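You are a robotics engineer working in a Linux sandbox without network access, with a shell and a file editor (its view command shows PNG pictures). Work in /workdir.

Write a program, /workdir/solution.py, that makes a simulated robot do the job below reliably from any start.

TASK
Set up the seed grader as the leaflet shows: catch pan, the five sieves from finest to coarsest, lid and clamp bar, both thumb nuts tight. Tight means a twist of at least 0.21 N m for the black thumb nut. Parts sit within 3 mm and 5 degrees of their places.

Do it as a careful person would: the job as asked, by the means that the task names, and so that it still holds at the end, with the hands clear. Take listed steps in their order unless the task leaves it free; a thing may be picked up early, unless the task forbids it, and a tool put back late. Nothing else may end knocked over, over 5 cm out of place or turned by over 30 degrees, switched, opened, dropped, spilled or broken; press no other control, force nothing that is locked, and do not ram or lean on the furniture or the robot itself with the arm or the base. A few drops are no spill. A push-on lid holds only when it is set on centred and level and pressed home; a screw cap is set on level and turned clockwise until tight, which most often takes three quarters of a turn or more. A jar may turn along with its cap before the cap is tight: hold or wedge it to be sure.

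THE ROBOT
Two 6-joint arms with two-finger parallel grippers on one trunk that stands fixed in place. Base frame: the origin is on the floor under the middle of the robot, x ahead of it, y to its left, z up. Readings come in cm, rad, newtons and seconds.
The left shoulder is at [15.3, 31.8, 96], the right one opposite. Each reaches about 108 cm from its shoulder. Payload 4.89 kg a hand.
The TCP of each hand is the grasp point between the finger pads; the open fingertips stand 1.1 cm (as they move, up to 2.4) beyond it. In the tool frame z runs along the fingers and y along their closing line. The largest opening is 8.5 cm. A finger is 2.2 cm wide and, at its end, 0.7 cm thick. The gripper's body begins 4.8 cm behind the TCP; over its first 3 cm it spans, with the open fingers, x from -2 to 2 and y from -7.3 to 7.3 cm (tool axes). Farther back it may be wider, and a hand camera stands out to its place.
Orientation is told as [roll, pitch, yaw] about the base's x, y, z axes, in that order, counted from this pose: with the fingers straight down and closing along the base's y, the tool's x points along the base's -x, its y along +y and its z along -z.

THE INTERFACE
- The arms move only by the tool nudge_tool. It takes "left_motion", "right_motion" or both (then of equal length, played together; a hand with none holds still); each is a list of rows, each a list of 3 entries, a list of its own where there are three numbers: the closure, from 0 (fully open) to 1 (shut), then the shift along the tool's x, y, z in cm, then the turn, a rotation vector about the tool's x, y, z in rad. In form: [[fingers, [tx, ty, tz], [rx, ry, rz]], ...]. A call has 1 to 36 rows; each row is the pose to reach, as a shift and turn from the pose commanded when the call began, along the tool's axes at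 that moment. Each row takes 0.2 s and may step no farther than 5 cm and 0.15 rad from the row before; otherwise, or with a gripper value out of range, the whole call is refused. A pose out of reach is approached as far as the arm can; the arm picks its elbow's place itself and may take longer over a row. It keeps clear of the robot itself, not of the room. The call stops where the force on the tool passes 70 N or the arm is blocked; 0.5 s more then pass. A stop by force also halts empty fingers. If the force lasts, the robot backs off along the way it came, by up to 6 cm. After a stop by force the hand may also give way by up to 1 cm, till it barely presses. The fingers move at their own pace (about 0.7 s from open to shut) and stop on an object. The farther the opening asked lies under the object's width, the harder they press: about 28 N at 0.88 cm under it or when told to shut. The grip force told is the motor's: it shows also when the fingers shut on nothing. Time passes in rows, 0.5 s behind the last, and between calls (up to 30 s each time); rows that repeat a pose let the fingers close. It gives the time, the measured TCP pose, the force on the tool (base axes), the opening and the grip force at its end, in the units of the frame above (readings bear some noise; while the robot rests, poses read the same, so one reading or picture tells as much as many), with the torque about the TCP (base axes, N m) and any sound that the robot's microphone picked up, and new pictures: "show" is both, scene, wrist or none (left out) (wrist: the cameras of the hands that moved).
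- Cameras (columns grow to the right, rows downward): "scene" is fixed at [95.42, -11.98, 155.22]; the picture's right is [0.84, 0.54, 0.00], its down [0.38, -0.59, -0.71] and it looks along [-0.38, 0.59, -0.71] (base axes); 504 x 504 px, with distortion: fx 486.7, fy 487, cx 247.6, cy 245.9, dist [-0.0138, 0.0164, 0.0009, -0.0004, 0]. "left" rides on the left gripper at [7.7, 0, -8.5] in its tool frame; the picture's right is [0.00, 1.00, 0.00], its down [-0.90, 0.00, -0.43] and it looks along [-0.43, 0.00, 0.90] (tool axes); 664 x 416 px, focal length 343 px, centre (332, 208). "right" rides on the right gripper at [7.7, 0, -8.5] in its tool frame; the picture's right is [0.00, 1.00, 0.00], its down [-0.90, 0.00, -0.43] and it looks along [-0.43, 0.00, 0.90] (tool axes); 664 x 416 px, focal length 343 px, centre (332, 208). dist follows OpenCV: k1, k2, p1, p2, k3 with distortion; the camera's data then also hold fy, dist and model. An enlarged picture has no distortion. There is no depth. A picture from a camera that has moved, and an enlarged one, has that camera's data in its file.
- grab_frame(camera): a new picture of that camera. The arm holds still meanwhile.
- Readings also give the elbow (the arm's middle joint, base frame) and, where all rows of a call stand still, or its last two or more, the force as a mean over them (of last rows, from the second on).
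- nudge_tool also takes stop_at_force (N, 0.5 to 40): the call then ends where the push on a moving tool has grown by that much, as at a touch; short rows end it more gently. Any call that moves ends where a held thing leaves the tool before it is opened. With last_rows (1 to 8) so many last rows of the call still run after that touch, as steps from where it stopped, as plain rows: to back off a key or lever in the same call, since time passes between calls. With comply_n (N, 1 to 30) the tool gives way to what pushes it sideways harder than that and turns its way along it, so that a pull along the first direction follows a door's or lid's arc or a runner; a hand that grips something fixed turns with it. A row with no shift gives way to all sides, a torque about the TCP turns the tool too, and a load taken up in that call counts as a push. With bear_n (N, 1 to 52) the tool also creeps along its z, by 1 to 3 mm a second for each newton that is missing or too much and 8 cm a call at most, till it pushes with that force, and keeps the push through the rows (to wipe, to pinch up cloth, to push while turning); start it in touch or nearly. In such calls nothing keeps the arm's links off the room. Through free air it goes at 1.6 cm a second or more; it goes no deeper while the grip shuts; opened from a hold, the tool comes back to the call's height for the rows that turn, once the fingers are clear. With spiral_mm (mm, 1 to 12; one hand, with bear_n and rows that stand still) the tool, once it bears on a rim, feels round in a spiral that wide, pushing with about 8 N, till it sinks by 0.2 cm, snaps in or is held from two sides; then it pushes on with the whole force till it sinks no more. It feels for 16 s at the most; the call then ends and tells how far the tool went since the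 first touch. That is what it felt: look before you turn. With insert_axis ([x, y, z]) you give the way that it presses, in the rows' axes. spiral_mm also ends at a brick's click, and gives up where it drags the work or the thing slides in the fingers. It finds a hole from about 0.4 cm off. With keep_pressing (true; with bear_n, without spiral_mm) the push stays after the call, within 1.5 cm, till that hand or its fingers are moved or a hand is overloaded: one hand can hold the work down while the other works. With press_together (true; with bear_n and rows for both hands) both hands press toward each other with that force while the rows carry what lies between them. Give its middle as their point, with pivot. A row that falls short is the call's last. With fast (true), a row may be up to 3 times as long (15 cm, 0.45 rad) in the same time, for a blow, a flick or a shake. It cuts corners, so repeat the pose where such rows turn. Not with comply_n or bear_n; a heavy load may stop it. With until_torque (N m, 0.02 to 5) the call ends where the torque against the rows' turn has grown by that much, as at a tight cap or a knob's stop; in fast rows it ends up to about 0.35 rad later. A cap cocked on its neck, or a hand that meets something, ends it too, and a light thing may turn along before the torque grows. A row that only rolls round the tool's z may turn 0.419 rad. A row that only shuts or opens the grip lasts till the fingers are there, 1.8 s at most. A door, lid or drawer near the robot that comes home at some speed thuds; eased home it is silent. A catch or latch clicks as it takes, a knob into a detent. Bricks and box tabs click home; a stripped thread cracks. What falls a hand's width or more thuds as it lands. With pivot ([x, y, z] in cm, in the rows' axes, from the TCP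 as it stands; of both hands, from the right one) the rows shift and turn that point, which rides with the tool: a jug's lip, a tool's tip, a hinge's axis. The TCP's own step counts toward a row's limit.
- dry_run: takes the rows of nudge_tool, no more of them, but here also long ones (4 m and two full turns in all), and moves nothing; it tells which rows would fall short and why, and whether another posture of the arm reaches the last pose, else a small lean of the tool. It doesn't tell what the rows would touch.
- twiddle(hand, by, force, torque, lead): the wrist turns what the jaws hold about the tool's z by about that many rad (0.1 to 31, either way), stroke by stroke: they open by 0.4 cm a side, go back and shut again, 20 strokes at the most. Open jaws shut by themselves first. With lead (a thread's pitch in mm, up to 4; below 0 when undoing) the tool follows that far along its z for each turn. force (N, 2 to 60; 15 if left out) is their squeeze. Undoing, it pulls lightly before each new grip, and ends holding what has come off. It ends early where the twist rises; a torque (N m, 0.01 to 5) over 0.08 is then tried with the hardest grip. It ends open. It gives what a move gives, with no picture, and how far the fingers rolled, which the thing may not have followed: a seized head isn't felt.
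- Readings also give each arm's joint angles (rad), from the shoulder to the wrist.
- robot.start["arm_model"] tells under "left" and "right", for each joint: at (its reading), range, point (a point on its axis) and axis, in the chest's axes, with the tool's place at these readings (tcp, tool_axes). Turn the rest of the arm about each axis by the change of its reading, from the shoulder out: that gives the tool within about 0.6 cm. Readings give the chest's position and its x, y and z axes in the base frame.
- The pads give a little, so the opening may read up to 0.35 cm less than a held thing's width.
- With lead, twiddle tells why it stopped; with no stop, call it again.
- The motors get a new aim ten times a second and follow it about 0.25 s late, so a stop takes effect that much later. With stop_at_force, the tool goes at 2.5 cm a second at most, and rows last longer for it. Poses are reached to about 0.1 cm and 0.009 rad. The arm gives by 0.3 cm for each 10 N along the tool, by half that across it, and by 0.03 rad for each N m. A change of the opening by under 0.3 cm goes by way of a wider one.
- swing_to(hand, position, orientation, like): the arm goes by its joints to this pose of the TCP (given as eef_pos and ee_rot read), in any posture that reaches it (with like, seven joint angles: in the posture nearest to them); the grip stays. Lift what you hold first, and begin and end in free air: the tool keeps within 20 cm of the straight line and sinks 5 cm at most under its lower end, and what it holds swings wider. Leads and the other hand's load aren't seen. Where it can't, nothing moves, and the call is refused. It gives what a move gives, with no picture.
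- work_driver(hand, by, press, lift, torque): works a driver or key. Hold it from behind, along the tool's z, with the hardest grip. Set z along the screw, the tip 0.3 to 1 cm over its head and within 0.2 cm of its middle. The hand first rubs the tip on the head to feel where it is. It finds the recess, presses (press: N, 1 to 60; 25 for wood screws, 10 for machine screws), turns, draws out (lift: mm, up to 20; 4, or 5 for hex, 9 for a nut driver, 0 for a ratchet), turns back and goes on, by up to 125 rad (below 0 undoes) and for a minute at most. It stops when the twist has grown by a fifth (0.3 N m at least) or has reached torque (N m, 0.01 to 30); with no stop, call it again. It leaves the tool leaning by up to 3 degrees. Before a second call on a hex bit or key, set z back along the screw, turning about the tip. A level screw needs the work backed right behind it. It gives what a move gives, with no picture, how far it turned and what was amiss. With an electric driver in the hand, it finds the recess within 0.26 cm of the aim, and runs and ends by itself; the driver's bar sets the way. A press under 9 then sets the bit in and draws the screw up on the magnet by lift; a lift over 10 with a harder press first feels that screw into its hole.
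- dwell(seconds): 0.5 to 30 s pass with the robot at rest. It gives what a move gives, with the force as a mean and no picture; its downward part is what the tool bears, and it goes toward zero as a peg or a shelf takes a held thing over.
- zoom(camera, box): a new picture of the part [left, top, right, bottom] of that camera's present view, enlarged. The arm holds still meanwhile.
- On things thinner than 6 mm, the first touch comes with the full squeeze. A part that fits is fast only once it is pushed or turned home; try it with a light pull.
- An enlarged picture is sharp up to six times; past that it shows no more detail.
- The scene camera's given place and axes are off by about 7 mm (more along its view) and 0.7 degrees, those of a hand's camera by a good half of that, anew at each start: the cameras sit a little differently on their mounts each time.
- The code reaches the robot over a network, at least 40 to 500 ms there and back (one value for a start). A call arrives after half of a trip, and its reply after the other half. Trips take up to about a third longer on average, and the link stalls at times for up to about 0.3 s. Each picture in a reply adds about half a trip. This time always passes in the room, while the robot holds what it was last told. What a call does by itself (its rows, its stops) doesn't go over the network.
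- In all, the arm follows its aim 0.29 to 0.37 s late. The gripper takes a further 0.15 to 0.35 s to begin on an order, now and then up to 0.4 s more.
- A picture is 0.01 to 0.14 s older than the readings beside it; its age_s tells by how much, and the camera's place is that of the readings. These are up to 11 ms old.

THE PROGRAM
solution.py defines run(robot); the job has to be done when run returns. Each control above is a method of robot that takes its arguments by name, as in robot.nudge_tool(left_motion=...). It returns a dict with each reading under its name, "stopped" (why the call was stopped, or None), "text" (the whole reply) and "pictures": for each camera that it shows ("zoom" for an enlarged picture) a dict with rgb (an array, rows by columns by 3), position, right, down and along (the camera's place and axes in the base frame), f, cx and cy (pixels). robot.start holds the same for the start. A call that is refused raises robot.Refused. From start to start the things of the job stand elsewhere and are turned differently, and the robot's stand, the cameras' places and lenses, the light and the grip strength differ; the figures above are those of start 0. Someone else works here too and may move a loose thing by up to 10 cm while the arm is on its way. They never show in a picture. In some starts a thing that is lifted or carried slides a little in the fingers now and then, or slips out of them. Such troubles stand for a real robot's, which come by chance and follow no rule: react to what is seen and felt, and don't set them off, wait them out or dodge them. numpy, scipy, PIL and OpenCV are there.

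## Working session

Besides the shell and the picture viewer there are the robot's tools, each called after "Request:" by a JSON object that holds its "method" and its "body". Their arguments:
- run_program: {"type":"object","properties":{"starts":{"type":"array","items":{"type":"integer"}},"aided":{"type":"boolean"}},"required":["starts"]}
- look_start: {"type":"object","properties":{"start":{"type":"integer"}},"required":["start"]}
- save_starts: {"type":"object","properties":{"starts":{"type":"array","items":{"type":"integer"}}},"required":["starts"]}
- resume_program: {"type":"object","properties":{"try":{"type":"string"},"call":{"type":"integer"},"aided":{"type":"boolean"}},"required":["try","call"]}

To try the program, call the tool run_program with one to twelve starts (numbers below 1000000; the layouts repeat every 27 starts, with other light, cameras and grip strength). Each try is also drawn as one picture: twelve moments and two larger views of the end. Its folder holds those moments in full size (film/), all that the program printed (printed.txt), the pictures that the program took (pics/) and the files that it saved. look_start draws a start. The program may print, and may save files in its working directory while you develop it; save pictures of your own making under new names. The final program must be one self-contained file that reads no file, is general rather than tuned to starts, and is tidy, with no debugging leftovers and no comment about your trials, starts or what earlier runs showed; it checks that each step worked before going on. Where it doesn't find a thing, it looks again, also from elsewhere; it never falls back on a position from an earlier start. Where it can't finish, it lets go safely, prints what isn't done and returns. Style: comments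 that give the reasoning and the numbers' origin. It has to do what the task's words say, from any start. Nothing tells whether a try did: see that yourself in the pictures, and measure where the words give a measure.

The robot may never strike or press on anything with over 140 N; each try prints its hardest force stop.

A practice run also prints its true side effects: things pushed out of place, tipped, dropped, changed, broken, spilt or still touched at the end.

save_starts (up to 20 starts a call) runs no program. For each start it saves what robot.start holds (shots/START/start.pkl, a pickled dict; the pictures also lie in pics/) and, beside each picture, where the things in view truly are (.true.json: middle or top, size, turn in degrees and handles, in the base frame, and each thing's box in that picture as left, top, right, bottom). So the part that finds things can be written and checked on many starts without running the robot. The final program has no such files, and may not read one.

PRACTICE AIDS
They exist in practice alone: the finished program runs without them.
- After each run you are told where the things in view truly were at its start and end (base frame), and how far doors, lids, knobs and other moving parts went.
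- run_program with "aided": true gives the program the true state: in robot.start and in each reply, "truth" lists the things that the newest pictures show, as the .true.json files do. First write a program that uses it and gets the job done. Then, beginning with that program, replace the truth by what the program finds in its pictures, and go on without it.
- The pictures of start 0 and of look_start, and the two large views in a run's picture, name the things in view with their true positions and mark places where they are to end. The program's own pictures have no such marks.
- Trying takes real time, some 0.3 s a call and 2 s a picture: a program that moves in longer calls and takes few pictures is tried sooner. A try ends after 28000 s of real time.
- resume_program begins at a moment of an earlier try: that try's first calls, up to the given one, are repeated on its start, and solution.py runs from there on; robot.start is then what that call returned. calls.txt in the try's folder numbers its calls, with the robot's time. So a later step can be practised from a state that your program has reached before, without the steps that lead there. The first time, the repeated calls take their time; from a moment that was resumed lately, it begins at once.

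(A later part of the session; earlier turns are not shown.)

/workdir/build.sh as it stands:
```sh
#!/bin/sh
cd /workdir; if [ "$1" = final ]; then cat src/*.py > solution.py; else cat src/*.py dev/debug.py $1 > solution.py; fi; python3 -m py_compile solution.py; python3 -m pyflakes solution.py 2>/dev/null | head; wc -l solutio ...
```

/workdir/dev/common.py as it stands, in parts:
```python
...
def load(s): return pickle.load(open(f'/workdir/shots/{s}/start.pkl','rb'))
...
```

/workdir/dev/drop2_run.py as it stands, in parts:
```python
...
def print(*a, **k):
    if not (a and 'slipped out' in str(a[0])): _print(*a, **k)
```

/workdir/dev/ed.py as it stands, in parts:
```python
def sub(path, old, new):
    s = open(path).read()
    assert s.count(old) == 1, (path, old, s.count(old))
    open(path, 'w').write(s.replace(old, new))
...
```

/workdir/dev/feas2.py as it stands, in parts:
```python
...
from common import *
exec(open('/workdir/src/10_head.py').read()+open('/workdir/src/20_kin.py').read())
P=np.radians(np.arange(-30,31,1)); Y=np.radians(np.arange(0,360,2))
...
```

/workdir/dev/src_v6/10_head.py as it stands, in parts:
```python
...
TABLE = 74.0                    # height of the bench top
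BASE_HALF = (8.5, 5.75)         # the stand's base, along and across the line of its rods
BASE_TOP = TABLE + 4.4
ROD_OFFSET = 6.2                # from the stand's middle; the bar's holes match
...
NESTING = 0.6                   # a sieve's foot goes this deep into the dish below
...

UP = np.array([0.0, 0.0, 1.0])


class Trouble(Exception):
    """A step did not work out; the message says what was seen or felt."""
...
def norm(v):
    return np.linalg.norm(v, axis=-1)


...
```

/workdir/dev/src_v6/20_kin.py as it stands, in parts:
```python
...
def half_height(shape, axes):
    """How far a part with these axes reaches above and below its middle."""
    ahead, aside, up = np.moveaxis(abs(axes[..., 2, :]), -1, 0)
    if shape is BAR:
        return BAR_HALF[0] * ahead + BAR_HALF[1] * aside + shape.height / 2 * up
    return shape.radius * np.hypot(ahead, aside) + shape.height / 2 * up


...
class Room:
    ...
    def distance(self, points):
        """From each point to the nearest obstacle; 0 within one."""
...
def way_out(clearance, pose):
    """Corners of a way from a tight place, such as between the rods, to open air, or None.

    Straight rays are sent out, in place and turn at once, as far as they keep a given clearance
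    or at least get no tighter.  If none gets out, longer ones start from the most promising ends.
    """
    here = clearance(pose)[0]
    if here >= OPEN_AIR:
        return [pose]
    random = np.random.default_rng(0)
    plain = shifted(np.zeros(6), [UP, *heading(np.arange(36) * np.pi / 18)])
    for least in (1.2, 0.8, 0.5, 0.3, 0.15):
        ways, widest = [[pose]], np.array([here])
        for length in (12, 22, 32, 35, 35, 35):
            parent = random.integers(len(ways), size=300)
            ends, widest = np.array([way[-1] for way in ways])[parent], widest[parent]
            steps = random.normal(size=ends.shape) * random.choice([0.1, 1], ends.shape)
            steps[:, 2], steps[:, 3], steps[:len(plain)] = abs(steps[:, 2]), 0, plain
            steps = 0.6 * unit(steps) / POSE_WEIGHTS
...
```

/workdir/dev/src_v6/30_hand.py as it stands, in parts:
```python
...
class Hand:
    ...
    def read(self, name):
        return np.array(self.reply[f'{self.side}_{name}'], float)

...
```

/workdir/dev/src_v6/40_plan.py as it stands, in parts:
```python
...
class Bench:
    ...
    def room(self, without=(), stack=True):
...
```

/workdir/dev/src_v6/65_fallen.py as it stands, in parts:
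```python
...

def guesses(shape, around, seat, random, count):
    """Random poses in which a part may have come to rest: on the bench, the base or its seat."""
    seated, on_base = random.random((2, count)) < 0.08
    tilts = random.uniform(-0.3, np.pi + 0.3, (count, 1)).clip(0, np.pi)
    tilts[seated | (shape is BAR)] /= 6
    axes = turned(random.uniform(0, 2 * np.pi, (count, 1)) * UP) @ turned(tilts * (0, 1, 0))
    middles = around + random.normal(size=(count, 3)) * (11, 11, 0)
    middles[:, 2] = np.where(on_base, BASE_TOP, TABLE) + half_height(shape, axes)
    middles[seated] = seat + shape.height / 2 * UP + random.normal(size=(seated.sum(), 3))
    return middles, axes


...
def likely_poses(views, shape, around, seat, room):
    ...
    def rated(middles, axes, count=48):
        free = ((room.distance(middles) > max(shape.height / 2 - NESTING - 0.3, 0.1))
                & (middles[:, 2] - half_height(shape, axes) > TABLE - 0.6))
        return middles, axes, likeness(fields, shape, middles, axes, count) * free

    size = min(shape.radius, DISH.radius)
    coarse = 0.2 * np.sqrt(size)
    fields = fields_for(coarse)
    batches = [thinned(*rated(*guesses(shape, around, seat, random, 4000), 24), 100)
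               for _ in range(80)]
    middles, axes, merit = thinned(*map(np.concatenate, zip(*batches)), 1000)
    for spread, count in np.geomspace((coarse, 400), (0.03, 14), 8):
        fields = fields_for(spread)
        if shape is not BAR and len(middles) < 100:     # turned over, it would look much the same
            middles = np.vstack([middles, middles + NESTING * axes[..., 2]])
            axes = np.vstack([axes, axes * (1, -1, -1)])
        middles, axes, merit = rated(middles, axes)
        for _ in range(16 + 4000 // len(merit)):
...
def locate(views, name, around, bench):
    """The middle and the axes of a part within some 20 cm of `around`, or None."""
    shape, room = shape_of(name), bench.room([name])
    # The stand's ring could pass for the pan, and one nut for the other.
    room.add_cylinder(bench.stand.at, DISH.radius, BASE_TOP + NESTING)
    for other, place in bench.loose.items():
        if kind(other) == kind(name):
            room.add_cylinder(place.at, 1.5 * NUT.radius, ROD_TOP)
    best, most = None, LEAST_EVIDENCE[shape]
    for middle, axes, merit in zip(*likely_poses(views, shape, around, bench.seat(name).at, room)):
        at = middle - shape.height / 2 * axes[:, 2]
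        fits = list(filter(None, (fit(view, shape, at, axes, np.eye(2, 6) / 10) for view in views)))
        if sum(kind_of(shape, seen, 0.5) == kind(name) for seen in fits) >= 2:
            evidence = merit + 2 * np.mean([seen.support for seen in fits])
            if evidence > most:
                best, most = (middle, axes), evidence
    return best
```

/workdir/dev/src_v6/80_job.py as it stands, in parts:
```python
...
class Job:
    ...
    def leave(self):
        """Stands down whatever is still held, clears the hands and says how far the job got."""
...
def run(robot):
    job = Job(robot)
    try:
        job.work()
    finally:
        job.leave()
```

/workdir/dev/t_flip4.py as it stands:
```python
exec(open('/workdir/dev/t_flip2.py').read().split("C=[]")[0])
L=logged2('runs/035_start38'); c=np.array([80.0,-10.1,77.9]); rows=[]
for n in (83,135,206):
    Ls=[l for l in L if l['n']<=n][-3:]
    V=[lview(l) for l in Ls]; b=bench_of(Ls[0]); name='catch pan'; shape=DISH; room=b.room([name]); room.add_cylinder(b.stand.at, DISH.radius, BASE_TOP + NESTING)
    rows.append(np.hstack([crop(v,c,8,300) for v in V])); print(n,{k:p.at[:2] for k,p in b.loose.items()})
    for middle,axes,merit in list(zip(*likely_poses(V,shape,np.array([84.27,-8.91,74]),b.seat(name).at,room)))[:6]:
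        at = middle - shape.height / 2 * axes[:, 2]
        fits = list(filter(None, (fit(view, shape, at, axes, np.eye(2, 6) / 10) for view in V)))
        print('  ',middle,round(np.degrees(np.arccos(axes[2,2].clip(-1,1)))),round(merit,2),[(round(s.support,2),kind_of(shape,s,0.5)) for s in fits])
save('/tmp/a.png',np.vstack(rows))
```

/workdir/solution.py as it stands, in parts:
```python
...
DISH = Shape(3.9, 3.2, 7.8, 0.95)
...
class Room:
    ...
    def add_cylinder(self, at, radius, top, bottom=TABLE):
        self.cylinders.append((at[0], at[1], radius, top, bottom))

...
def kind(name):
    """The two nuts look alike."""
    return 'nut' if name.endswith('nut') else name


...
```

View /tmp/a.png

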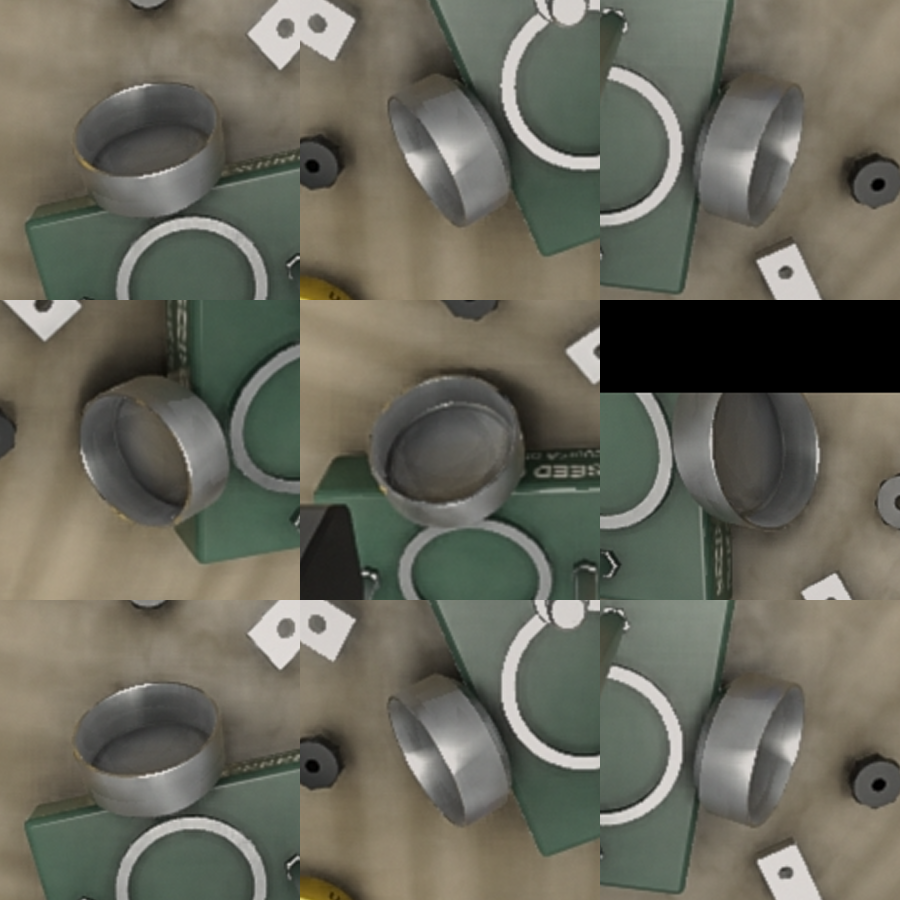

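```bash
cd /workdir && cat > /tmp/e.py <<'EOF'
exec(open('dev/ed.py').read())
sub('src/65_fallen.py','''        free = ((room.distance(middles) > max(shape.height / 2 - NESTING - 0.3, 0.1))
                & (middles[:, 2] - half_height(shape, axes) > TABLE - 0.6))
''','''        ground = np.where(norm((middles - seat)[:, :2]) < BASE_HALF[0] - ROD_OFFSET, BASE_TOP, TABLE)
        free = ((room.distance(middles) > max(shape.height / 2 - NESTING - 0.3, 0.1))
                & (middles[:, 2] - half_height(shape, axes) > ground - 0.6))
''')
sub('src/65_fallen.py','''        ground = np.where(norm((middles - seat)[:, :2]) < BASE_HALF[0] - ROD_OFFSET, BASE_TOP, TABLE)
''','''        over_base = norm((middles - seat)[:, :2]) < BASE_HALF[0] - ROD_OFFSET
        ground = np.where(over_base, BASE_TOP, TABLE)
''')
sub('src/65_fallen.py','''    random = np.random.default_rng(0)
''','')
sub('src/65_fallen.py','def guesses(shape, around, seat, random, count):','def guesses(shape, around, seat, count):')
sub('src/65_fallen.py','''guesses(shape, around, seat, random, 4000), 24), 100)
               for _ in range(80)]''','''guesses(shape, around, seat, 4000), 24), 100) for _ in range(80)]''')
s=open('src/20_kin.py').read(); assert s.count("    random = np.random.default_rng(0)\n")==2
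open('src/20_kin.py','w').write(s.replace("    random = np.random.default_rng(0)\n",""))
sub('src/10_head.py','''UP = np.array([0.0, 0.0, 1.0])
''','''UP = np.array([0.0, 0.0, 1.0])

random = np.random.default_rng(0)       # shared, so that a repeated search draws new samples
''')
EOF
python3 /tmp/e.py; python3 dev/t_flip4.py | sed 's/np.float64//g' | cut -c1-130; time sh dev/tf.sh | tr '\n' ';'
```

```text
83 {'blue sieve': array([ 84.41, -28.07]), 'green sieve': array([79.15, 25.74]), 'yellow sieve': array([ 69.42, -23.19]), 'orange 
   [ 80.04 -10.09  77.84] 61 0.59 [((0.52), 'catch pan'), ((0.71), 'catch pan'), ((0.65), 'catch pan')]
   [86.97 -6.81 79.72] 176 0.53 [((0.35), 'catch pan'), ((0.27), 'catch pan'), ((0.36), 'catch pan')]
   [87.16 -6.83 80.23] 168 0.52 [((0.34), 'catch pan'), ((0.28), 'catch pan'), ((0.42), 'catch pan')]
   [86.8  -6.79 79.71] 2 0.51 [((0.4), 'catch pan'), ((0.27), 'catch pan'), ((0.34), 'catch pan')]
   [87.06 -6.96 79.98] 9 0.48 [((0.37), 'catch pan'), ((0.25), 'catch pan'), ((0.42), 'catch pan')]
   [ 84.17 -26.63  77.91] 167 0.47 [((0.35), 'blue sieve'), ((0.36), 'catch pan')]
135 {'blue sieve': array([ 84.42, -28.1 ]), 'green sieve': array([79.2 , 25.71]), 'yellow sieve': array([ 69.42, -23.21]), 'orange
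   [ 80.06 -10.07  77.84] 62 0.56 [((0.56), 'catch pan'), ((0.53), 'catch pan'), ((0.51), 'catch pan')]
   [85.28 -6.52 79.7 ] 2 0.48 [((0.4), 'catch pan'), ((0.49), 'catch pan'), ((0.21), 'catch pan')]
   [ 68.82 -22.08  77.9 ] 173 0.46 [((0.36), 'yellow sieve'), ((0.42), 'yellow sieve')]
   [ 68.5  -22.19  77.91] 57 0.46 [((0.41), 'yellow sieve'), ((0.32), 'yellow sieve')]
   [79.83 -9.69 78.55] 64 0.46 [((0.33), 'catch pan'), ((0.4), 'catch pan'), ((0.32), 'catch pan')]
   [ 68.57 -22.11  77.9 ] 14 0.45 [((0.41), 'yellow sieve'), ((0.44), 'yellow sieve')]
206 {'blue sieve': array([ 84.42, -28.07]), 'green sieve': array([79.15, 25.76]), 'yellow sieve': array([ 69.4 , -23.19]), 'orange
   [ 80.05 -10.1   77.86] 61 0.59 [((0.51), 'catch pan'), ((0.72), 'catch pan'), ((0.65), 'catch pan')]
   [87.13 -6.85 79.73] 175 0.55 [((0.4), 'catch pan'), ((0.31), 'catch pan'), ((0.41), 'catch pan')]
   [86.93 -6.94 79.72] 176 0.54 [((0.36), 'catch pan'), ((0.26), 'catch pan'), ((0.39), 'catch pan')]
   [86.86 -6.95 79.7 ] 3 0.51 [((0.41), 'catch pan'), ((0.21), None), ((0.37), 'catch pan')]
   [87.19 -7.06 79.94] 8 0.5 [((0.32), 'catch pan'), ((0.19), None), ((0.41), 'catch pan')]
   [ 84.27 -26.32  77.9 ] 169 0.47 [((0.24), 'catch pan'), ((0.4), 'catch pan')]
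0:fir BAD 0.82 133 86 ;1:fir BAD 9.71 180 5 ;1:sec BAD 9.73 180 2 ;8:red BAD 0.71 23 21 ;15:fir NONE 0 80.0;22:cla NONE 90 75.3;8:fir NONE 0 74.9;8:gre NONE 13 83.5;0:blu ok 0.11 180 175 ;0:cla ok 0.27 16 16 ;0:lid ok 0.14 0 0 top 0.11;0:ora ok 0.32 0 1 top -0.12;0:sec ok 0.12 0 2 top 0.15;0:yel ok 0.13 44 45 ;12:cat ok 0.01 46 46 ;12:lid ok 0.16 168 167 ;12:yel ok 0.22 171 171 ;15:blu ok 0.12 0 1 top 0.07;15:cla ok 0.09 0 4 top 0.07;15:sec ok 0.19 90 89 ;1:blu ok 0.07 0 2 top 0.06;1:cat ok 0.14 53 54 ;22:cat ok 0.15 48 48 ;22:fir ok 0.22 180 177 ;22:gre ok 0.15 48 48 ;22:lid ok 0.10 0 1 top 0.09;22:ora ok 0.11 180 176 ;22:sec ok 0.17 180 178 ;3:blu ok 0.23 0 1 top -0.18;3:fir ok 0.10 90 91 ;3:red ok 0.13 15 16 ;3:yel ok 0.06 0 1 top 0.09;5:cla ok 0.18 0 4 top 0.25;5:gre ok 0.15 0 2 top 0.01;5:yel ok 0.21 15 12 ;8:blu ok 0.17 87 86 ;8:cla ok 0.15 0 4 top 0.20;
real	5m24.316s
user	8m48.643s
sys	0m56.533s
```

```bash
cd /workdir && cat > /tmp/e.py <<'EOF'
exec(open('dev/ed.py').read())
sub('src/65_fallen.py','''    # The stand's ring could pass for the pan, and one nut for the other.
    room.add_cylinder(bench.stand.at, DISH.radius, BASE_TOP + NESTING)
    for other, place in bench.loose.items():
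        if kind(other) == kind(name):
''','''    for other, place in bench.loose.items():
        if kind(other) == kind(name):       # one nut could pass for the other
''')
sub('src/80_job.py','''    finally:
        job.leave()
''','''    except Exception as error:      # whatever it was, the hands have to let go and get clear
        print(f'Stopped by {error!r}.')
    job.leave()
''')
EOF
python3 /tmp/e.py; python3 - <<'EOF'
import json,glob,collections
c=collections.defaultdict(set)
for f in glob.glob('/workdir/shots/*/pics/*.true.json'):
    j=json.load(open(f))
    for t in (j if isinstance(j,list) else j['things']): c[t['name']].add(f.split('/')[3])
for k,v in c.items(): print(k,len(v))
EOF
./build.sh final; awk 'length>100' solution.py; python3 -m pycodestyle --max-line-length=100 solution.py 2>&1 | head; grep -n -B3 "^# ------" solution.py | grep -c . ; cat -s solution.py | wc -l; python3 - <<'EOF'
import re
s=open('/workdir/solution.py').read()
print([s[:m.start()].count('\n') for m in re.finditer(r'\n\n\n\n',s)], [s[:m.start()].count('\n') for m in re.finditer(r'[^\n]\n\n?# -----.*\n# [A-Z]',s)])
EOF
```

```text
seed grader stand 40
catch pan 40
blue sieve 40
green sieve 40
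yellow sieve 40
orange sieve 40
red sieve 40
white sieve lid 40
clamp bar 40
black thumb nut 40
grey cage 21
orange nozzle 9
nozzle block 2
2097 solution.py
python3.13: No module named pycodestyle
69
2003
[1423] [16, 101, 369, 536, 1613]
```

```bash
cd /workdir && python3 - <<'EOF'
import glob
fs=sorted(glob.glob('src/*.py'))
for f in fs:
    s=open(f).read().strip('\n')
    open(f,'w').write(s+('\n' if f==fs[-1] else '\n\n\n'))
EOF
./build.sh final; python3 -m pyflakes --version; grep -n -i "start [0-9]\|trial\b\|earlier\|debug\|todo\|open(" solution.py | head -20; (timeout 560 python3 dev/mock.py 4 16 17 18 2>&1 | tail -8 | cut -c1-200)
```

```text
2097 solution.py
333:    A lazy roadmap: the cheapest chain through some trial poses is checked, its first blocked
1404:            for kept, trial in zip((middles, axes, merit), trials):
1405:                kept[better] = trial[better]
1938:            trial = middle + trial_offset(count, spacing, shape_of(name) is BAR)
1939:            trial[2] = hand.aim[2] + 0.3
1940:            hand.creep(trial, TOUCH, 0.12)
4 cpu 8 t 986 cat8/18s blu15/28s gre15/42s yel10/20s ora5/42s red5/20s lid6/23s cla6/21s fir4/16s sec4/16s
16 cpu 6 t 1042 cat3/39s blu7/19s gre6/39s yel12/23s ora6/15s red6/15s lid7/20s cla6/18s fir4/18s sec4/17s
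17 cpu 7 t 988 cat26/46s blu15/22s gre17/44s yel15/23s ora4/18s red5/22s lid3/16s cla6/19s fir4/21s sec4/18s
DRAG clamp bar Place(at=array([80.5, -7. , 74. ]), yaw=np.float64(-1.5707963267948966)) (Grip(side='right', pitch=np.float64(0.24434609527920614), offset=6.0, height=np.float64(3.1522020611661836), ca
18 cpu 6 t 1047 cat17/25s blu19/26s gre12/42s yel4/20s ora3/33s red4/16s lid7/17s cla6/18s fir4/15s sec4/17s
python3.13: No module named pyflakes
```

```bash
cd /workdir && cat > dev/lint.py <<'EOF'
import ast,builtins,symtable,re,collections
src=open('/workdir/solution.py').read(); tree=ast.parse(src)
top=symtable.symtable(src,'s','exec'); G={s.get_name() for s in top.get_symbols() if s.is_assigned() or s.is_imported() or s.is_namespace()}
used=set()
def walk(t):
    for s in t.get_symbols():
        n=s.get_name()
        if s.is_referenced() and (s.is_global() or t is top):
            used.add(n)
            if n not in G and not hasattr(builtins,n): print('undefined',n,t.get_name())
    for c in t.get_children(): walk(c)
walk(top); print('unused globals',G-used)
for f in ast.walk(tree):
    if isinstance(f,ast.FunctionDef):
        st={n.id for n in ast.walk(f) if isinstance(n,ast.Name) and isinstance(n.ctx,ast.Store)}|{a.arg for a in f.args.args}
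        ld={n.id for n in ast.walk(f) if isinstance(n,ast.Name) and isinstance(n.ctx,ast.Load)}
        if st-ld-{'_','self'}: print('unused local',f.name,st-ld-{'_','self'})
        if st&G: print('shadow',f.name,st&G)
attrs={n.attr for n in ast.walk(tree) if isinstance(n,ast.Attribute) and isinstance(n.ctx,ast.Load)}
for c in tree.body:
    if isinstance(c,ast.ClassDef): 
        u=[f.name for f in c.body if isinstance(f,ast.FunctionDef) and f.name not in attrs and f.name!='__init__']
        if u: print('unused method',c.name,u)
print('long',[i+1 for i,l in enumerate(src.split('\n')) if len(l)>100 or l!=l.rstrip()])
EOF
python3 dev/lint.py; cp solution.py dev/final_v1.py
```

```text
unused globals {'run'}
shadow clear_lift {'name'}
shadow longest_stroke {'index', 'run'}
shadow fit {'index'}
shadow reconcile {'name'}
shadow kind {'name'}
shadow confirm {'name'}
shadow overlap {'name'}
shadow shape_of {'name'}
shadow find_leaflet {'part'}
shadow locate {'name'}
shadow __init__ {'name'}
shadow read {'name'}
shadow balls {'name'}
shadow note_load {'name'}
shadow play {'part'}
shadow seat {'name', 'part'}
shadow room {'name'}
shadow site_on_bench {'name'}
shadow site_on_stand {'name', 'part'}
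shadow site_for {'name'}
shadow free_spots {'name'}
shadow plan_drag {'name'}
shadow plan_righting {'name'}
shadow plan {'name'}
shadow misfits {'name'}
shadow hide_stack {'name'}
shadow on_the_bench {'name'}
shadow believable {'name'}
shadow take_stock {'name'}
shadow notice {'name'}
shadow take_in_hand {'name'}
shadow load_has_slid {'name'}
shadow shows_seated {'name', 'part'}
shadow look_again {'name'}
shadow search {'name'}
shadow recover {'name'}
shadow set_upright {'name'}
shadow approach {'name'}
shadow lift {'name'}
shadow grasp {'name'}
shadow drag {'name'}
shadow set_down {'name'}
shadow feel_home {'name'}
shadow put_back {'name'}
shadow inspect {'name'}
shadow fit_part {'name'}
shadow tighten {'name'}
shadow steps_left {'name'}
shadow work {'name'}
shadow leave {'name'}
long []
```

Request:
{"method": "run_program", "body": {"starts": [112,113,114,115,116,117,118,119,120,121,122,123]}}

```text
start 112: the program ran to its end; ended at 1234 s after 471 calls; force stops 0; side effects: none; picture: runs/040_start112/film.png
truly, at the start (base frame, cm): seed grader stand middle [82.5, -13.2, 86.6], turned -176.0 degrees; catch pan middle [78.0, 1.3, 75.6], turned -87.0 degrees; blue sieve middle [90.1, -33.3, 75.6], turned -53.0 degrees; green sieve middle [86.5, 11.5, 75.6], turned -175.0 degrees; yellow sieve middle [93.4, -48.8, 75.6], turned 177.0 degrees; orange sieve middle [89.4, 0.7, 75.6], turned -81.0 degrees; red sieve middle [66.9, -24.7, 75.6], turned 110.0 degrees; white sieve lid middle [66.3, 9.1, 75.2], turned -30.0 degrees; clamp bar middle [74.7, -52.4, 74.6], turned 144.0 degrees; black thumb nut middle [73.5, -38.1, 74.9], turned -119.0 degrees; black thumb nut middle [78.8, -23.1, 74.9], turned -82.0 degrees; grey cage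 middle [77.5, 28.5, 76.1], turned -90.0 degrees; grey cage middle [84.0, 28.5, 76.1], turned -90.0 degrees
truly, at the end (base frame, cm): seed grader stand middle [82.4, -13.2, 86.6], turned -176.0 degrees; catch pan middle [82.4, -13.2, 80.0], turned -87.0 degrees; blue sieve middle [82.3, -13.2, 82.6], turned -47.0 degrees; green sieve middle [82.4, -13.2, 85.2], turned -177.0 degrees; yellow sieve middle [82.4, -13.2, 87.8], turned 177.0 degrees; orange sieve middle [82.4, -13.2, 90.4], turned -82.0 degrees; red sieve middle [82.5, -13.2, 93.0], turned 109.0 degrees; white sieve lid middle [82.5, -13.2, 95.2], turned -30.0 degrees; clamp bar middle [82.5, -13.2, 97.2], turned -176.0 degrees; black thumb nut middle [76.3, -13.6, 98.7], turned -145.0 degrees; black thumb nut middle [88.6, -12.8, 98.7], turned -164.0 degrees; black end cap middle [67.5, 46.5, 74.9], turned -90.0 degrees
The grader is set up and both nuts are tight.

start 113: the program ran to its end; ended at 1473 s after 505 calls; force stops 0; side effects: none; picture: runs/040_start113/film.png
truly, at the start (base frame, cm): seed grader stand middle [84.6, -13.8, 86.6], turned 97.0 degrees; catch pan middle [78.9, 1.7, 75.6], turned 3.0 degrees; blue sieve middle [93.8, -43.6, 75.6], turned 142.0 degrees; green sieve middle [92.0, 10.7, 75.6], turned -21.0 degrees; yellow sieve middle [71.4, -45.5, 75.6], turned 109.0 degrees; orange sieve middle [74.6, 13.7, 75.6], turned 76.0 degrees; red sieve middle [70.6, -19.1, 75.6], turned 69.0 degrees; white sieve lid middle [66.3, -4.0, 75.2], turned -58.0 degrees; clamp bar middle [80.9, -30.9, 74.6], turned -153.0 degrees; black thumb nut middle [67.3, -33.0, 74.9], turned -57.0 degrees; black thumb nut middle [96.7, -23.4, 74.9], turned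 -85.0 degrees
truly, at the end (base frame, cm): seed grader stand middle [84.6, -13.8, 86.6], turned 97.0 degrees; catch pan middle [84.7, -13.7, 80.0], turned 4.0 degrees; blue sieve middle [84.7, -13.8, 82.6], turned 140.0 degrees; green sieve middle [84.6, -13.8, 85.2], turned -27.0 degrees; yellow sieve middle [84.7, -13.8, 87.8], turned 101.0 degrees; orange sieve middle [84.7, -13.7, 90.4], turned 72.0 degrees; red sieve middle [84.7, -13.7, 93.0], turned 67.0 degrees; white sieve lid middle [84.7, -13.7, 95.2], turned -60.0 degrees; clamp bar middle [84.6, -13.7, 97.2], turned -84.0 degrees; black thumb nut middle [83.9, -7.6, 98.7], turned -94.0 degrees; black thumb nut middle [85.4, -19.9, 98.7], turned -113.0 degrees
Mishap: the catch pan slipped out of the fingers.
The grader is set up and both nuts are tight.

start 114: the program ran to its end; ended at 1410 s after 575 calls; force stops 0; side effects: none; picture: runs/040_start114/film.png
truly, at the start (base frame, cm): seed grader stand middle [88.6, -9.3, 86.6], turned -95.0 degrees; catch pan middle [79.4, 11.1, 75.6], turned -87.0 degrees; blue sieve middle [95.7, -33.3, 75.6], turned -163.0 degrees; green sieve middle [73.4, 25.3, 75.6], turned -88.0 degrees; yellow sieve middle [77.1, -26.1, 75.6], turned 106.0 degrees; orange sieve middle [93.2, 8.8, 75.6], turned -100.0 degrees; red sieve middle [81.2, -37.9, 75.6], turned -162.0 degrees; white sieve lid middle [67.5, 10.8, 75.2], turned -120.0 degrees; clamp bar middle [68.5, -2.3, 74.6], turned 140.0 degrees; black thumb nut middle [76.9, -15.6, 74.9], turned -3.0 degrees; black thumb nut middle [63.1, -26.0, 74.9], turned 33.0 degrees
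truly, at the end (base frame, cm): seed grader stand middle [88.5, -9.3, 86.6], turned -95.0 degrees; catch pan middle [88.6, -9.3, 80.0], turned -86.0 degrees; blue sieve middle [88.6, -9.3, 82.6], turned -172.0 degrees; green sieve middle [88.7, -9.2, 85.2], turned -81.0 degrees; yellow sieve middle [88.6, -9.3, 87.8], turned 107.0 degrees; orange sieve middle [88.7, -9.2, 90.4], turned -100.0 degrees; red sieve middle [88.7, -9.3, 93.0], turned -170.0 degrees; white sieve lid middle [88.7, -9.3, 95.2], turned -127.0 degrees; clamp bar middle [88.6, -9.3, 97.2], turned 85.0 degrees; black thumb nut middle [89.1, -3.1, 98.7], turned -2.0 degrees; black thumb nut middle [88.0, -15.4, 98.7], turned -1.0 degrees
Mishap: the first nut slipped out of the fingers.
The grader is set up and both nuts are tight.

start 115: the program ran to its end; ended at 1371 s after 539 calls; force stops 0; side effects: none; picture: runs/040_start115/film.png
truly, at the start (base frame, cm): seed grader stand middle [87.2, -7.1, 86.6], turned -85.0 degrees; catch pan middle [81.6, 10.1, 75.6], turned 77.0 degrees; blue sieve middle [94.2, -24.6, 75.6], turned -64.0 degrees; green sieve middle [94.4, 22.1, 75.6], turned 35.0 degrees; yellow sieve middle [75.4, -29.9, 75.6], turned -55.0 degrees; orange sieve middle [77.6, 26.0, 75.6], turned -5.0 degrees; red sieve middle [65.6, -17.5, 75.6], turned 103.0 degrees; white sieve lid middle [62.4, -0.6, 75.2], turned 42.0 degrees; clamp bar middle [74.6, -10.1, 74.6], turned -81.0 degrees; black thumb nut middle [97.4, -2.9, 74.9], turned -172.0 degrees; black thumb nut middle [82.1, -20.8, 74.9], turned 112.0 degrees; grey cage middle [77.5, 38.5, 76.1], turned -90.0 degrees; grey cage middle [84.0, 38.5, 76.1], turned -90.0 degrees
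truly, at the end (base frame, cm): seed grader stand middle [87.2, -7.1, 86.6], turned -85.0 degrees; catch pan middle [87.3, -7.1, 80.0], turned 76.0 degrees; blue sieve middle [87.2, -7.1, 82.6], turned -66.0 degrees; green sieve middle [87.2, -7.1, 85.2], turned 36.0 degrees; yellow sieve middle [87.4, -7.0, 87.8], turned -55.0 degrees; orange sieve middle [87.4, -7.0, 90.4], turned -6.0 degrees; red sieve middle [87.3, -7.0, 93.0], turned 103.0 degrees; white sieve lid middle [87.3, -7.1, 95.2], turned 40.0 degrees; clamp bar middle [87.2, -7.1, 97.2], turned -85.0 degrees; black thumb nut middle [87.7, -13.3, 98.7], turned 157.0 degrees; black thumb nut middle [86.7, -0.9, 98.7], turned 90.0 degrees
The grader is set up and both nuts are tight.

start 116: the program ran to its end; ended at 1459 s after 498 calls; force stops 0; side effects: none; picture: runs/040_start116/film.png
truly, at the start (base frame, cm): seed grader stand middle [86.7, -10.0, 86.6], turned -96.0 degrees; catch pan middle [79.7, 8.7, 75.6], turned -68.0 degrees; blue sieve middle [70.8, -31.7, 75.6], turned 86.0 degrees; green sieve middle [85.2, 21.6, 75.6], turned 48.0 degrees; yellow sieve middle [90.4, -39.0, 75.6], turned -118.0 degrees; orange sieve middle [92.2, 7.8, 75.6], turned -114.0 degrees; red sieve middle [89.8, -27.7, 75.6], turned 98.0 degrees; white sieve lid middle [73.4, -3.0, 75.2], turned 171.0 degrees; clamp bar middle [74.2, -17.0, 74.6], turned -91.0 degrees; black thumb nut middle [68.3, -11.6, 74.9], turned 64.0 degrees; black thumb nut middle [70.2, 5.7, 74.9], turned -126.0 degrees
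truly, at the end (base frame, cm): seed grader stand middle [86.7, -10.0, 86.6], turned -96.0 degrees; catch pan middle [86.7, -9.9, 80.0], turned -65.0 degrees; blue sieve middle [86.7, -10.0, 82.6], turned 81.0 degrees; green sieve middle [86.8, -10.0, 85.2], turned 48.0 degrees; yellow sieve middle [86.8, -9.9, 87.8], turned -119.0 degrees; orange sieve middle [86.7, -9.9, 90.4], turned -114.0 degrees; red sieve middle [86.7, -9.9, 93.0], turned 98.0 degrees; white sieve lid middle [86.7, -9.9, 95.2], turned 171.0 degrees; clamp bar middle [86.7, -10.0, 97.2], turned -96.0 degrees; black thumb nut middle [87.3, -3.8, 98.7], turned 32.0 degrees; black thumb nut middle [86.1, -16.1, 98.7], turned -156.0 degrees
The grader is set up and both nuts are tight.

start 117: the program ran to its end; ended at 1237 s after 482 calls; force stops 0; side effects: none; picture: runs/040_start117/film.png
truly, at the start (base frame, cm): seed grader stand middle [83.9, -5.4, 86.6], turned -92.0 degrees; catch pan middle [82.4, 9.9, 75.6], turned -102.0 degrees; blue sieve middle [87.0, -23.0, 75.6], turned -21.0 degrees; green sieve middle [95.5, 27.8, 75.6], turned 55.0 degrees; yellow sieve middle [83.8, -44.0, 75.6], turned -11.0 degrees; orange sieve middle [94.1, 9.7, 75.6], turned -107.0 degrees; red sieve middle [72.0, -39.2, 75.6], turned -5.0 degrees; white sieve lid middle [75.3, 25.1, 75.2], turned -50.0 degrees; clamp bar middle [68.4, -15.2, 74.6], turned -15.0 degrees; black thumb nut middle [75.2, -30.3, 74.9], turned -157.0 degrees; black thumb nut middle [63.7, 1.0, 74.9], turned -94.0 degrees
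truly, at the end (base frame, cm): seed grader stand middle [83.9, -5.4, 86.6], turned -92.0 degrees; catch pan middle [84.0, -5.5, 80.0], turned -104.0 degrees; blue sieve middle [83.9, -5.4, 82.6], turned -20.0 degrees; green sieve middle [83.9, -5.5, 85.2], turned 54.0 degrees; yellow sieve middle [83.9, -5.4, 87.8], turned -13.0 degrees; orange sieve middle [83.9, -5.4, 90.4], turned -143.0 degrees; red sieve middle [83.9, -5.4, 93.0], turned -4.0 degrees; white sieve lid middle [83.9, -5.4, 95.2], turned -49.0 degrees; clamp bar middle [83.9, -5.5, 97.2], turned 88.0 degrees; black thumb nut middle [83.8, -11.6, 98.7], turned 180.0 degrees; black thumb nut middle [84.1, 0.8, 98.7], turned -119.0 degrees
The grader is set up and both nuts are tight.

start 118: the program ran to its end; ended at 1344 s after 549 calls; force stops 0; side effects: none; picture: runs/040_start118/film.png
truly, at the start (base frame, cm): seed grader stand middle [88.6, -4.7, 86.6], turned -86.0 degrees; catch pan middle [63.1, -12.5, 75.6], turned 43.0 degrees; blue sieve middle [74.5, -38.3, 75.6], turned -86.0 degrees; green sieve middle [75.0, 26.4, 75.6], turned -145.0 degrees; yellow sieve middle [88.3, -36.6, 75.6], turned 111.0 degrees; orange sieve middle [95.4, 17.3, 75.6], turned 173.0 degrees; red sieve middle [86.7, -24.5, 75.6], turned 26.0 degrees; white sieve lid middle [82.5, 12.9, 75.2], turned 116.0 degrees; clamp bar middle [76.1, -6.6, 74.6], turned -69.0 degrees; black thumb nut middle [69.1, -26.9, 74.9], turned 35.0 degrees; black thumb nut middle [76.9, -22.9, 74.9], turned -128.0 degrees
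truly, at the end (base frame, cm): seed grader stand middle [88.7, -4.6, 86.6], turned -87.0 degrees; catch pan middle [88.6, -4.6, 80.0], turned 42.0 degrees; blue sieve middle [88.7, -4.6, 82.6], turned -89.0 degrees; green sieve middle [88.6, -4.7, 85.2], turned -144.0 degrees; yellow sieve middle [88.7, -4.6, 87.8], turned 110.0 degrees; orange sieve middle [88.7, -4.6, 90.4], turned 177.0 degrees; red sieve middle [88.6, -4.5, 93.0], turned 27.0 degrees; white sieve lid middle [88.7, -4.6, 95.2], turned 115.0 degrees; clamp bar middle [88.8, -4.5, 97.2], turned 93.0 degrees; black thumb nut middle [89.1, -10.8, 98.7], turned 4.0 degrees; black thumb nut middle [88.3, 1.6, 98.7], turned -143.0 degrees
The grader is set up and both nuts are tight.

start 119: the program ran to its end; ended at 1927 s after 725 calls; force stops 0; side effects: none; picture: runs/040_start119/film.png
truly, at the start (base frame, cm): seed grader stand middle [87.1, -6.5, 86.6], turned -68.0 degrees; catch pan middle [81.6, 9.5, 75.6], turned -92.0 degrees; blue sieve middle [84.3, -28.0, 75.6], turned -69.0 degrees; green sieve middle [79.1, 25.8, 75.6], turned 115.0 degrees; yellow sieve middle [69.4, -23.2, 75.6], turned -4.0 degrees; orange sieve middle [93.3, 12.0, 75.6], turned -106.0 degrees; red sieve middle [96.9, -46.3, 75.6], turned -9.0 degrees; white sieve lid middle [91.5, 23.1, 75.2], turned 88.0 degrees; clamp bar middle [67.8, -0.5, 74.6], turned 146.0 degrees; black thumb nut middle [71.8, -11.6, 74.9], turned -149.0 degrees; black thumb nut middle [73.3, -32.6, 74.9], turned -11.0 degrees
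truly, at the end (base frame, cm): seed grader stand middle [87.0, -6.5, 86.6], turned -68.0 degrees; catch pan middle [86.9, -6.5, 80.0], turned -46.0 degrees; blue sieve middle [86.8, -6.6, 82.6], turned -68.0 degrees; green sieve middle [86.8, -6.5, 85.2], turned 115.0 degrees; yellow sieve middle [86.9, -6.5, 87.8], turned -8.0 degrees; orange sieve middle [86.9, -6.5, 90.4], turned -107.0 degrees; red sieve middle [87.0, -6.5, 93.0], turned -26.0 degrees; white sieve lid middle [87.1, -6.5, 95.2], turned 90.0 degrees; clamp bar middle [87.0, -6.6, 97.2], turned 111.0 degrees; black thumb nut middle [89.3, -12.3, 98.7], turned -171.0 degrees; black thumb nut middle [84.7, -0.8, 98.7], turned 59.0 degrees
Mishap: the catch pan has slid too far in the fingers.
Mishap: the first nut slipped out of the fingers.
The grader is set up and both nuts are tight.

start 120: the program ran to its end; ended at 1120 s after 435 calls; force stops 0; side effects: none; picture: runs/040_start120/film.png
truly, at the start (base frame, cm): seed grader stand middle [67.9, 59.7, 86.6], turned 113.0 degrees; catch pan middle [47.1, 65.8, 75.6], turned -14.0 degrees; blue sieve middle [67.0, 38.0, 75.6], turned 75.0 degrees; green sieve middle [37.1, 78.8, 75.6], turned -130.0 degrees; yellow sieve middle [79.0, 44.7, 75.6], turned 109.0 degrees; orange sieve middle [46.5, 86.5, 75.6], turned 27.0 degrees; red sieve middle [75.7, 27.7, 75.6], turned 179.0 degrees; white sieve lid middle [29.7, 69.9, 75.2], turned -109.0 degrees; clamp bar middle [51.2, 47.9, 74.6], turned 95.0 degrees; black thumb nut middle [89.5, 55.6, 74.9], turned -161.0 degrees; black thumb nut middle [58.5, 32.9, 74.9], turned 171.0 degrees
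truly, at the end (base frame, cm): seed grader stand middle [67.8, 59.7, 86.6], turned 113.0 degrees; catch pan middle [67.8, 59.7, 80.0], turned -19.0 degrees; blue sieve middle [67.9, 59.7, 82.6], turned 76.0 degrees; green sieve middle [67.8, 59.7, 85.2], turned -126.0 degrees; yellow sieve middle [67.9, 59.7, 87.8], turned 113.0 degrees; orange sieve middle [67.8, 59.7, 90.4], turned 26.0 degrees; red sieve middle [67.8, 59.8, 93.0], turned 178.0 degrees; white sieve lid middle [67.8, 59.8, 95.2], turned -113.0 degrees; clamp bar middle [67.8, 59.8, 97.2], turned 113.0 degrees; black thumb nut middle [65.4, 65.4, 98.7], turned 168.0 degrees; black thumb nut middle [70.2, 54.0, 98.7], turned 143.0 degrees
The grader is set up and both nuts are tight.

start 121: the program ran to its end; ended at 1788 s after 667 calls; force stops 0; side effects: none; picture: runs/040_start121/film.png
truly, at the start (base frame, cm): seed grader stand middle [91.5, -12.9, 86.6], turned -84.0 degrees; catch pan middle [87.4, 3.6, 75.6], turned -84.0 degrees; blue sieve middle [76.5, -27.0, 75.6], turned 41.0 degrees; green sieve middle [93.5, 16.0, 75.6], turned -173.0 degrees; yellow sieve middle [92.9, -32.4, 75.6], turned -139.0 degrees; orange sieve middle [101.5, 4.0, 75.6], turned -74.0 degrees; red sieve middle [79.7, -39.8, 75.6], turned -113.0 degrees; white sieve lid middle [76.1, 19.5, 75.2], turned -64.0 degrees; clamp bar middle [78.9, -11.9, 74.6], turned -100.0 degrees; black thumb nut middle [67.1, -3.0, 74.9], turned 75.0 degrees; black thumb nut middle [79.3, -0.8, 74.9], turned -88.0 degrees
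truly, at the end (base frame, cm): seed grader stand middle [91.4, -12.8, 86.6], turned -83.0 degrees; catch pan middle [91.4, -12.8, 80.0], turned -56.0 degrees; blue sieve middle [91.5, -12.8, 82.6], turned 41.0 degrees; green sieve middle [91.5, -12.8, 85.2], turned -172.0 degrees; yellow sieve middle [91.6, -12.7, 87.8], turned -138.0 degrees; orange sieve middle [91.6, -12.7, 90.4], turned -130.0 degrees; red sieve middle [91.5, -12.8, 93.0], turned -112.0 degrees; white sieve lid middle [91.5, -12.8, 95.2], turned -52.0 degrees; clamp bar middle [91.5, -12.8, 97.2], turned -83.0 degrees; black thumb nut middle [92.2, -19.0, 98.7], turned 43.0 degrees; black thumb nut middle [90.7, -6.7, 98.7], turned -120.0 degrees
Mishap: the lid slipped out of the fingers.
Mishap: the lid slipped out of the fingers.
The grader is set up and both nuts are tight.

start 122: the program ran to its end; ended at 1353 s after 485 calls; force stops 0; side effects: none; picture: runs/040_start122/film.png
truly, at the start (base frame, cm): seed grader stand middle [85.8, -7.5, 86.6], turned -89.0 degrees; catch pan middle [68.9, 0.3, 75.6], turned -157.0 degrees; blue sieve middle [93.2, -26.3, 75.6], turned -111.0 degrees; green sieve middle [90.7, 24.2, 75.6], turned 22.0 degrees; yellow sieve middle [94.1, -44.5, 75.6], turned -103.0 degrees; orange sieve middle [92.5, 12.3, 75.6], turned 152.0 degrees; red sieve middle [82.0, -24.5, 75.6], turned -103.0 degrees; white sieve lid middle [64.6, 13.2, 75.2], turned -131.0 degrees; clamp bar middle [72.9, -36.3, 74.6], turned 88.0 degrees; black thumb nut middle [79.2, -38.6, 74.9], turned -122.0 degrees; black thumb nut middle [67.3, -15.0, 74.9], turned -97.0 degrees; grey cage middle [77.5, 38.5, 76.1], turned -90.0 degrees; grey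 cage middle [84.0, 38.5, 76.1], turned -90.0 degrees
truly, at the end (base frame, cm): seed grader stand middle [85.8, -7.4, 86.6], turned -89.0 degrees; catch pan middle [85.8, -7.4, 80.0], turned -156.0 degrees; blue sieve middle [85.8, -7.4, 82.6], turned -113.0 degrees; green sieve middle [85.7, -7.4, 85.2], turned 21.0 degrees; yellow sieve middle [85.8, -7.4, 87.8], turned -104.0 degrees; orange sieve middle [85.8, -7.4, 90.4], turned 157.0 degrees; red sieve middle [85.9, -7.4, 93.0], turned -105.0 degrees; white sieve lid middle [85.9, -7.4, 95.2], turned -132.0 degrees; clamp bar middle [85.8, -7.5, 97.2], turned 91.0 degrees; black thumb nut middle [85.9, -13.6, 98.7], turned -151.0 degrees; black thumb nut middle [85.6, -1.2, 98.7], turned -125.0 degrees
The grader is set up and both nuts are tight.

start 123: the program ran to its end; ended at 1190 s after 460 calls; force stops 0; side effects: none; picture: runs/040_start123/film.png
truly, at the start (base frame, cm): seed grader stand middle [64.6, 57.1, 86.6], turned -119.0 degrees; catch pan middle [56.9, 70.4, 75.6], turned -58.0 degrees; blue sieve middle [87.4, 40.8, 75.6], turned -93.0 degrees; green sieve middle [43.8, 82.7, 75.6], turned -158.0 degrees; yellow sieve middle [69.9, 40.0, 75.6], turned -132.0 degrees; orange sieve middle [34.8, 71.2, 75.6], turned 1.0 degrees; red sieve middle [78.5, 29.1, 75.6], turned 83.0 degrees; white sieve lid middle [53.5, 42.7, 75.2], turned 24.0 degrees; clamp bar middle [42.2, 54.0, 74.6], turned -78.0 degrees; black thumb nut middle [61.1, 35.5, 74.9], turned 29.0 degrees; black thumb nut middle [85.5, 22.6, 74.9], turned -173.0 degrees
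truly, at the end (base frame, cm): seed grader stand middle [64.6, 57.1, 86.6], turned -119.0 degrees; catch pan middle [64.6, 57.2, 80.0], turned -57.0 degrees; blue sieve middle [64.6, 57.1, 82.6], turned -94.0 degrees; green sieve middle [64.6, 57.2, 85.2], turned -158.0 degrees; yellow sieve middle [64.6, 57.1, 87.8], turned -131.0 degrees; orange sieve middle [64.6, 57.1, 90.4], turned 3.0 degrees; red sieve middle [64.6, 57.1, 93.0], turned 85.0 degrees; white sieve lid middle [64.6, 57.1, 95.2], turned 25.0 degrees; clamp bar middle [64.6, 57.1, 97.2], turned -119.0 degrees; black thumb nut middle [67.6, 62.5, 98.7], turned -2.0 degrees; black thumb nut middle [61.6, 51.7, 98.7], turned 157.0 degrees
The grader is set up and both nuts are tight.
```

View /workdir/runs/040_start121/film.png

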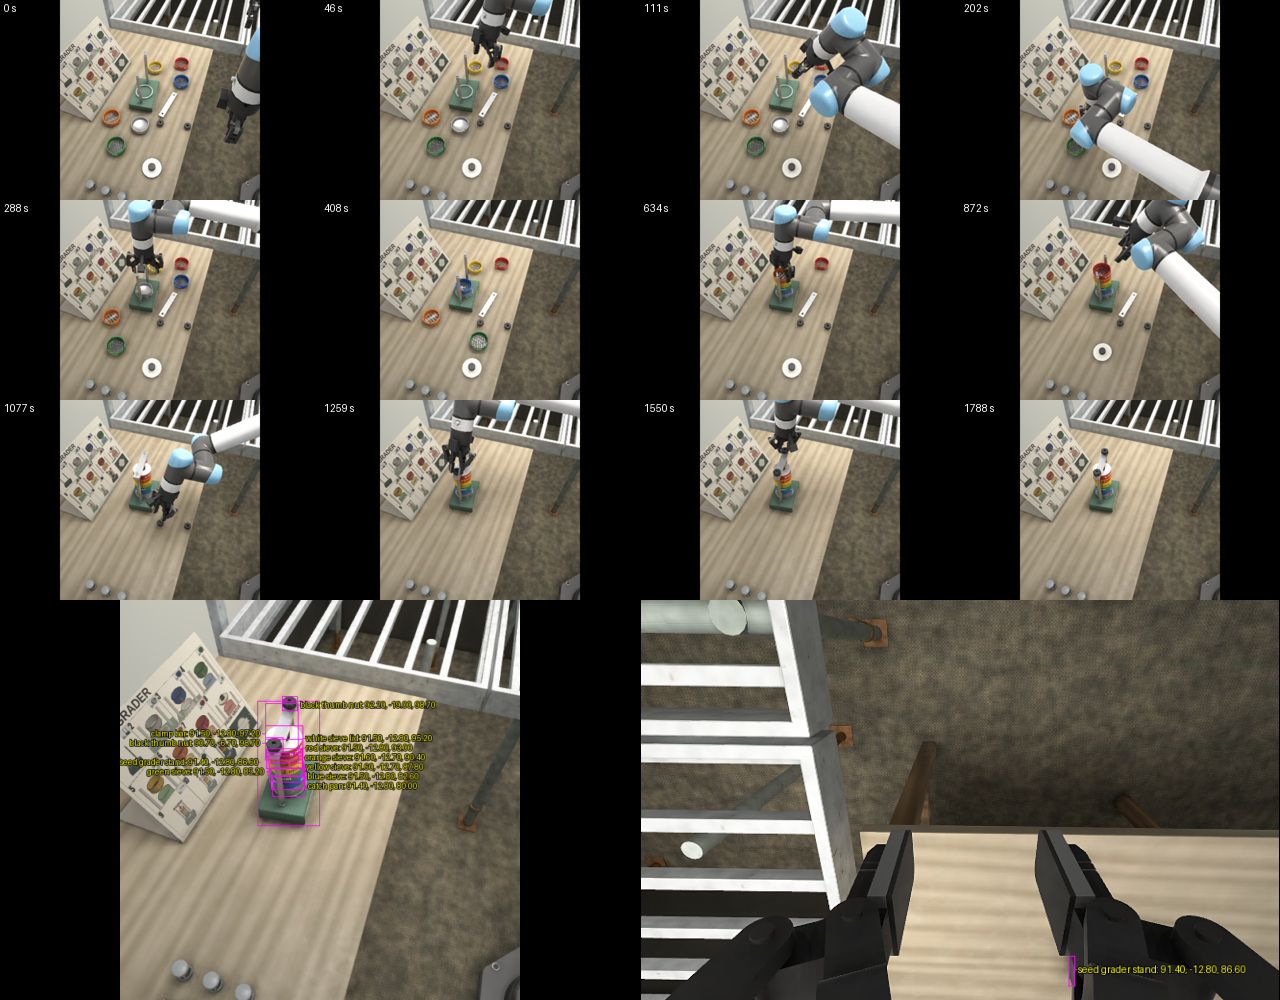

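```bash
cd /workdir; ls runs/040_start121 runs/040_start121/film; ls runs/040_start121/pics/*.png | wc -l; tail -3 runs/040_start121/calls.txt; ls runs/040_start121/pics/ | sort -n | tail -8
```

```text
runs/040_start121:
calls.txt
film
film.png
pics
printed.txt
solution.py

runs/040_start121/film:
00_0s.png
01_46s.png
02_111s.png
03_202s.png
04_288s.png
05_408s.png
06_634s.png
07_872s.png
08_1077s.png
09_1259s.png
10_1550s.png
11_1788s.png
153
665 1780.5 s nudge_tool
666 1780.9 s grab_frame
667 1788.2 s nudge_tool
502_right.json
502_right.png
508_right.json
508_right.png
617_right.json
617_right.png
724_right.json
724_right.png
```

```bash
cd /workdir && cat > dev/meshes.py <<'EOF'
import sys,glob,cv2,numpy as np
H={'blue':217,'green':117,'yellow':46,'orange':25,'red':4}
cols=[]
for d in sorted(glob.glob('runs/%s_*'%sys.argv[1])):
    best={k:(0,None) for k in H}
    for f in glob.glob(d+'/pics/*t.png'):
        im=cv2.imread(f); h=cv2.cvtColor(im,cv2.COLOR_BGR2HSV_FULL).astype(float)
        for k,v in H.items():
            m=(abs((h[...,0]*360/256-v+180)%360-180)<(25 if v>100 else 8))&(h[...,1]>(90 if v>100 else 150))
            if m.sum()>best[k][0]:
                y,x=np.nonzero(m); best[k]=(m.sum(),cv2.resize(cv2.getRectSubPix(im,(300,300),(x.mean(),y.mean())),(130,130),interpolation=cv2.INTER_AREA))
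    cols.append(np.vstack([best[k][1] for k in H]))
cv2.imwrite('/tmp/a.png',np.hstack(cols))
EOF
python3 dev/meshes.py 040
```

```text
(no output)
```

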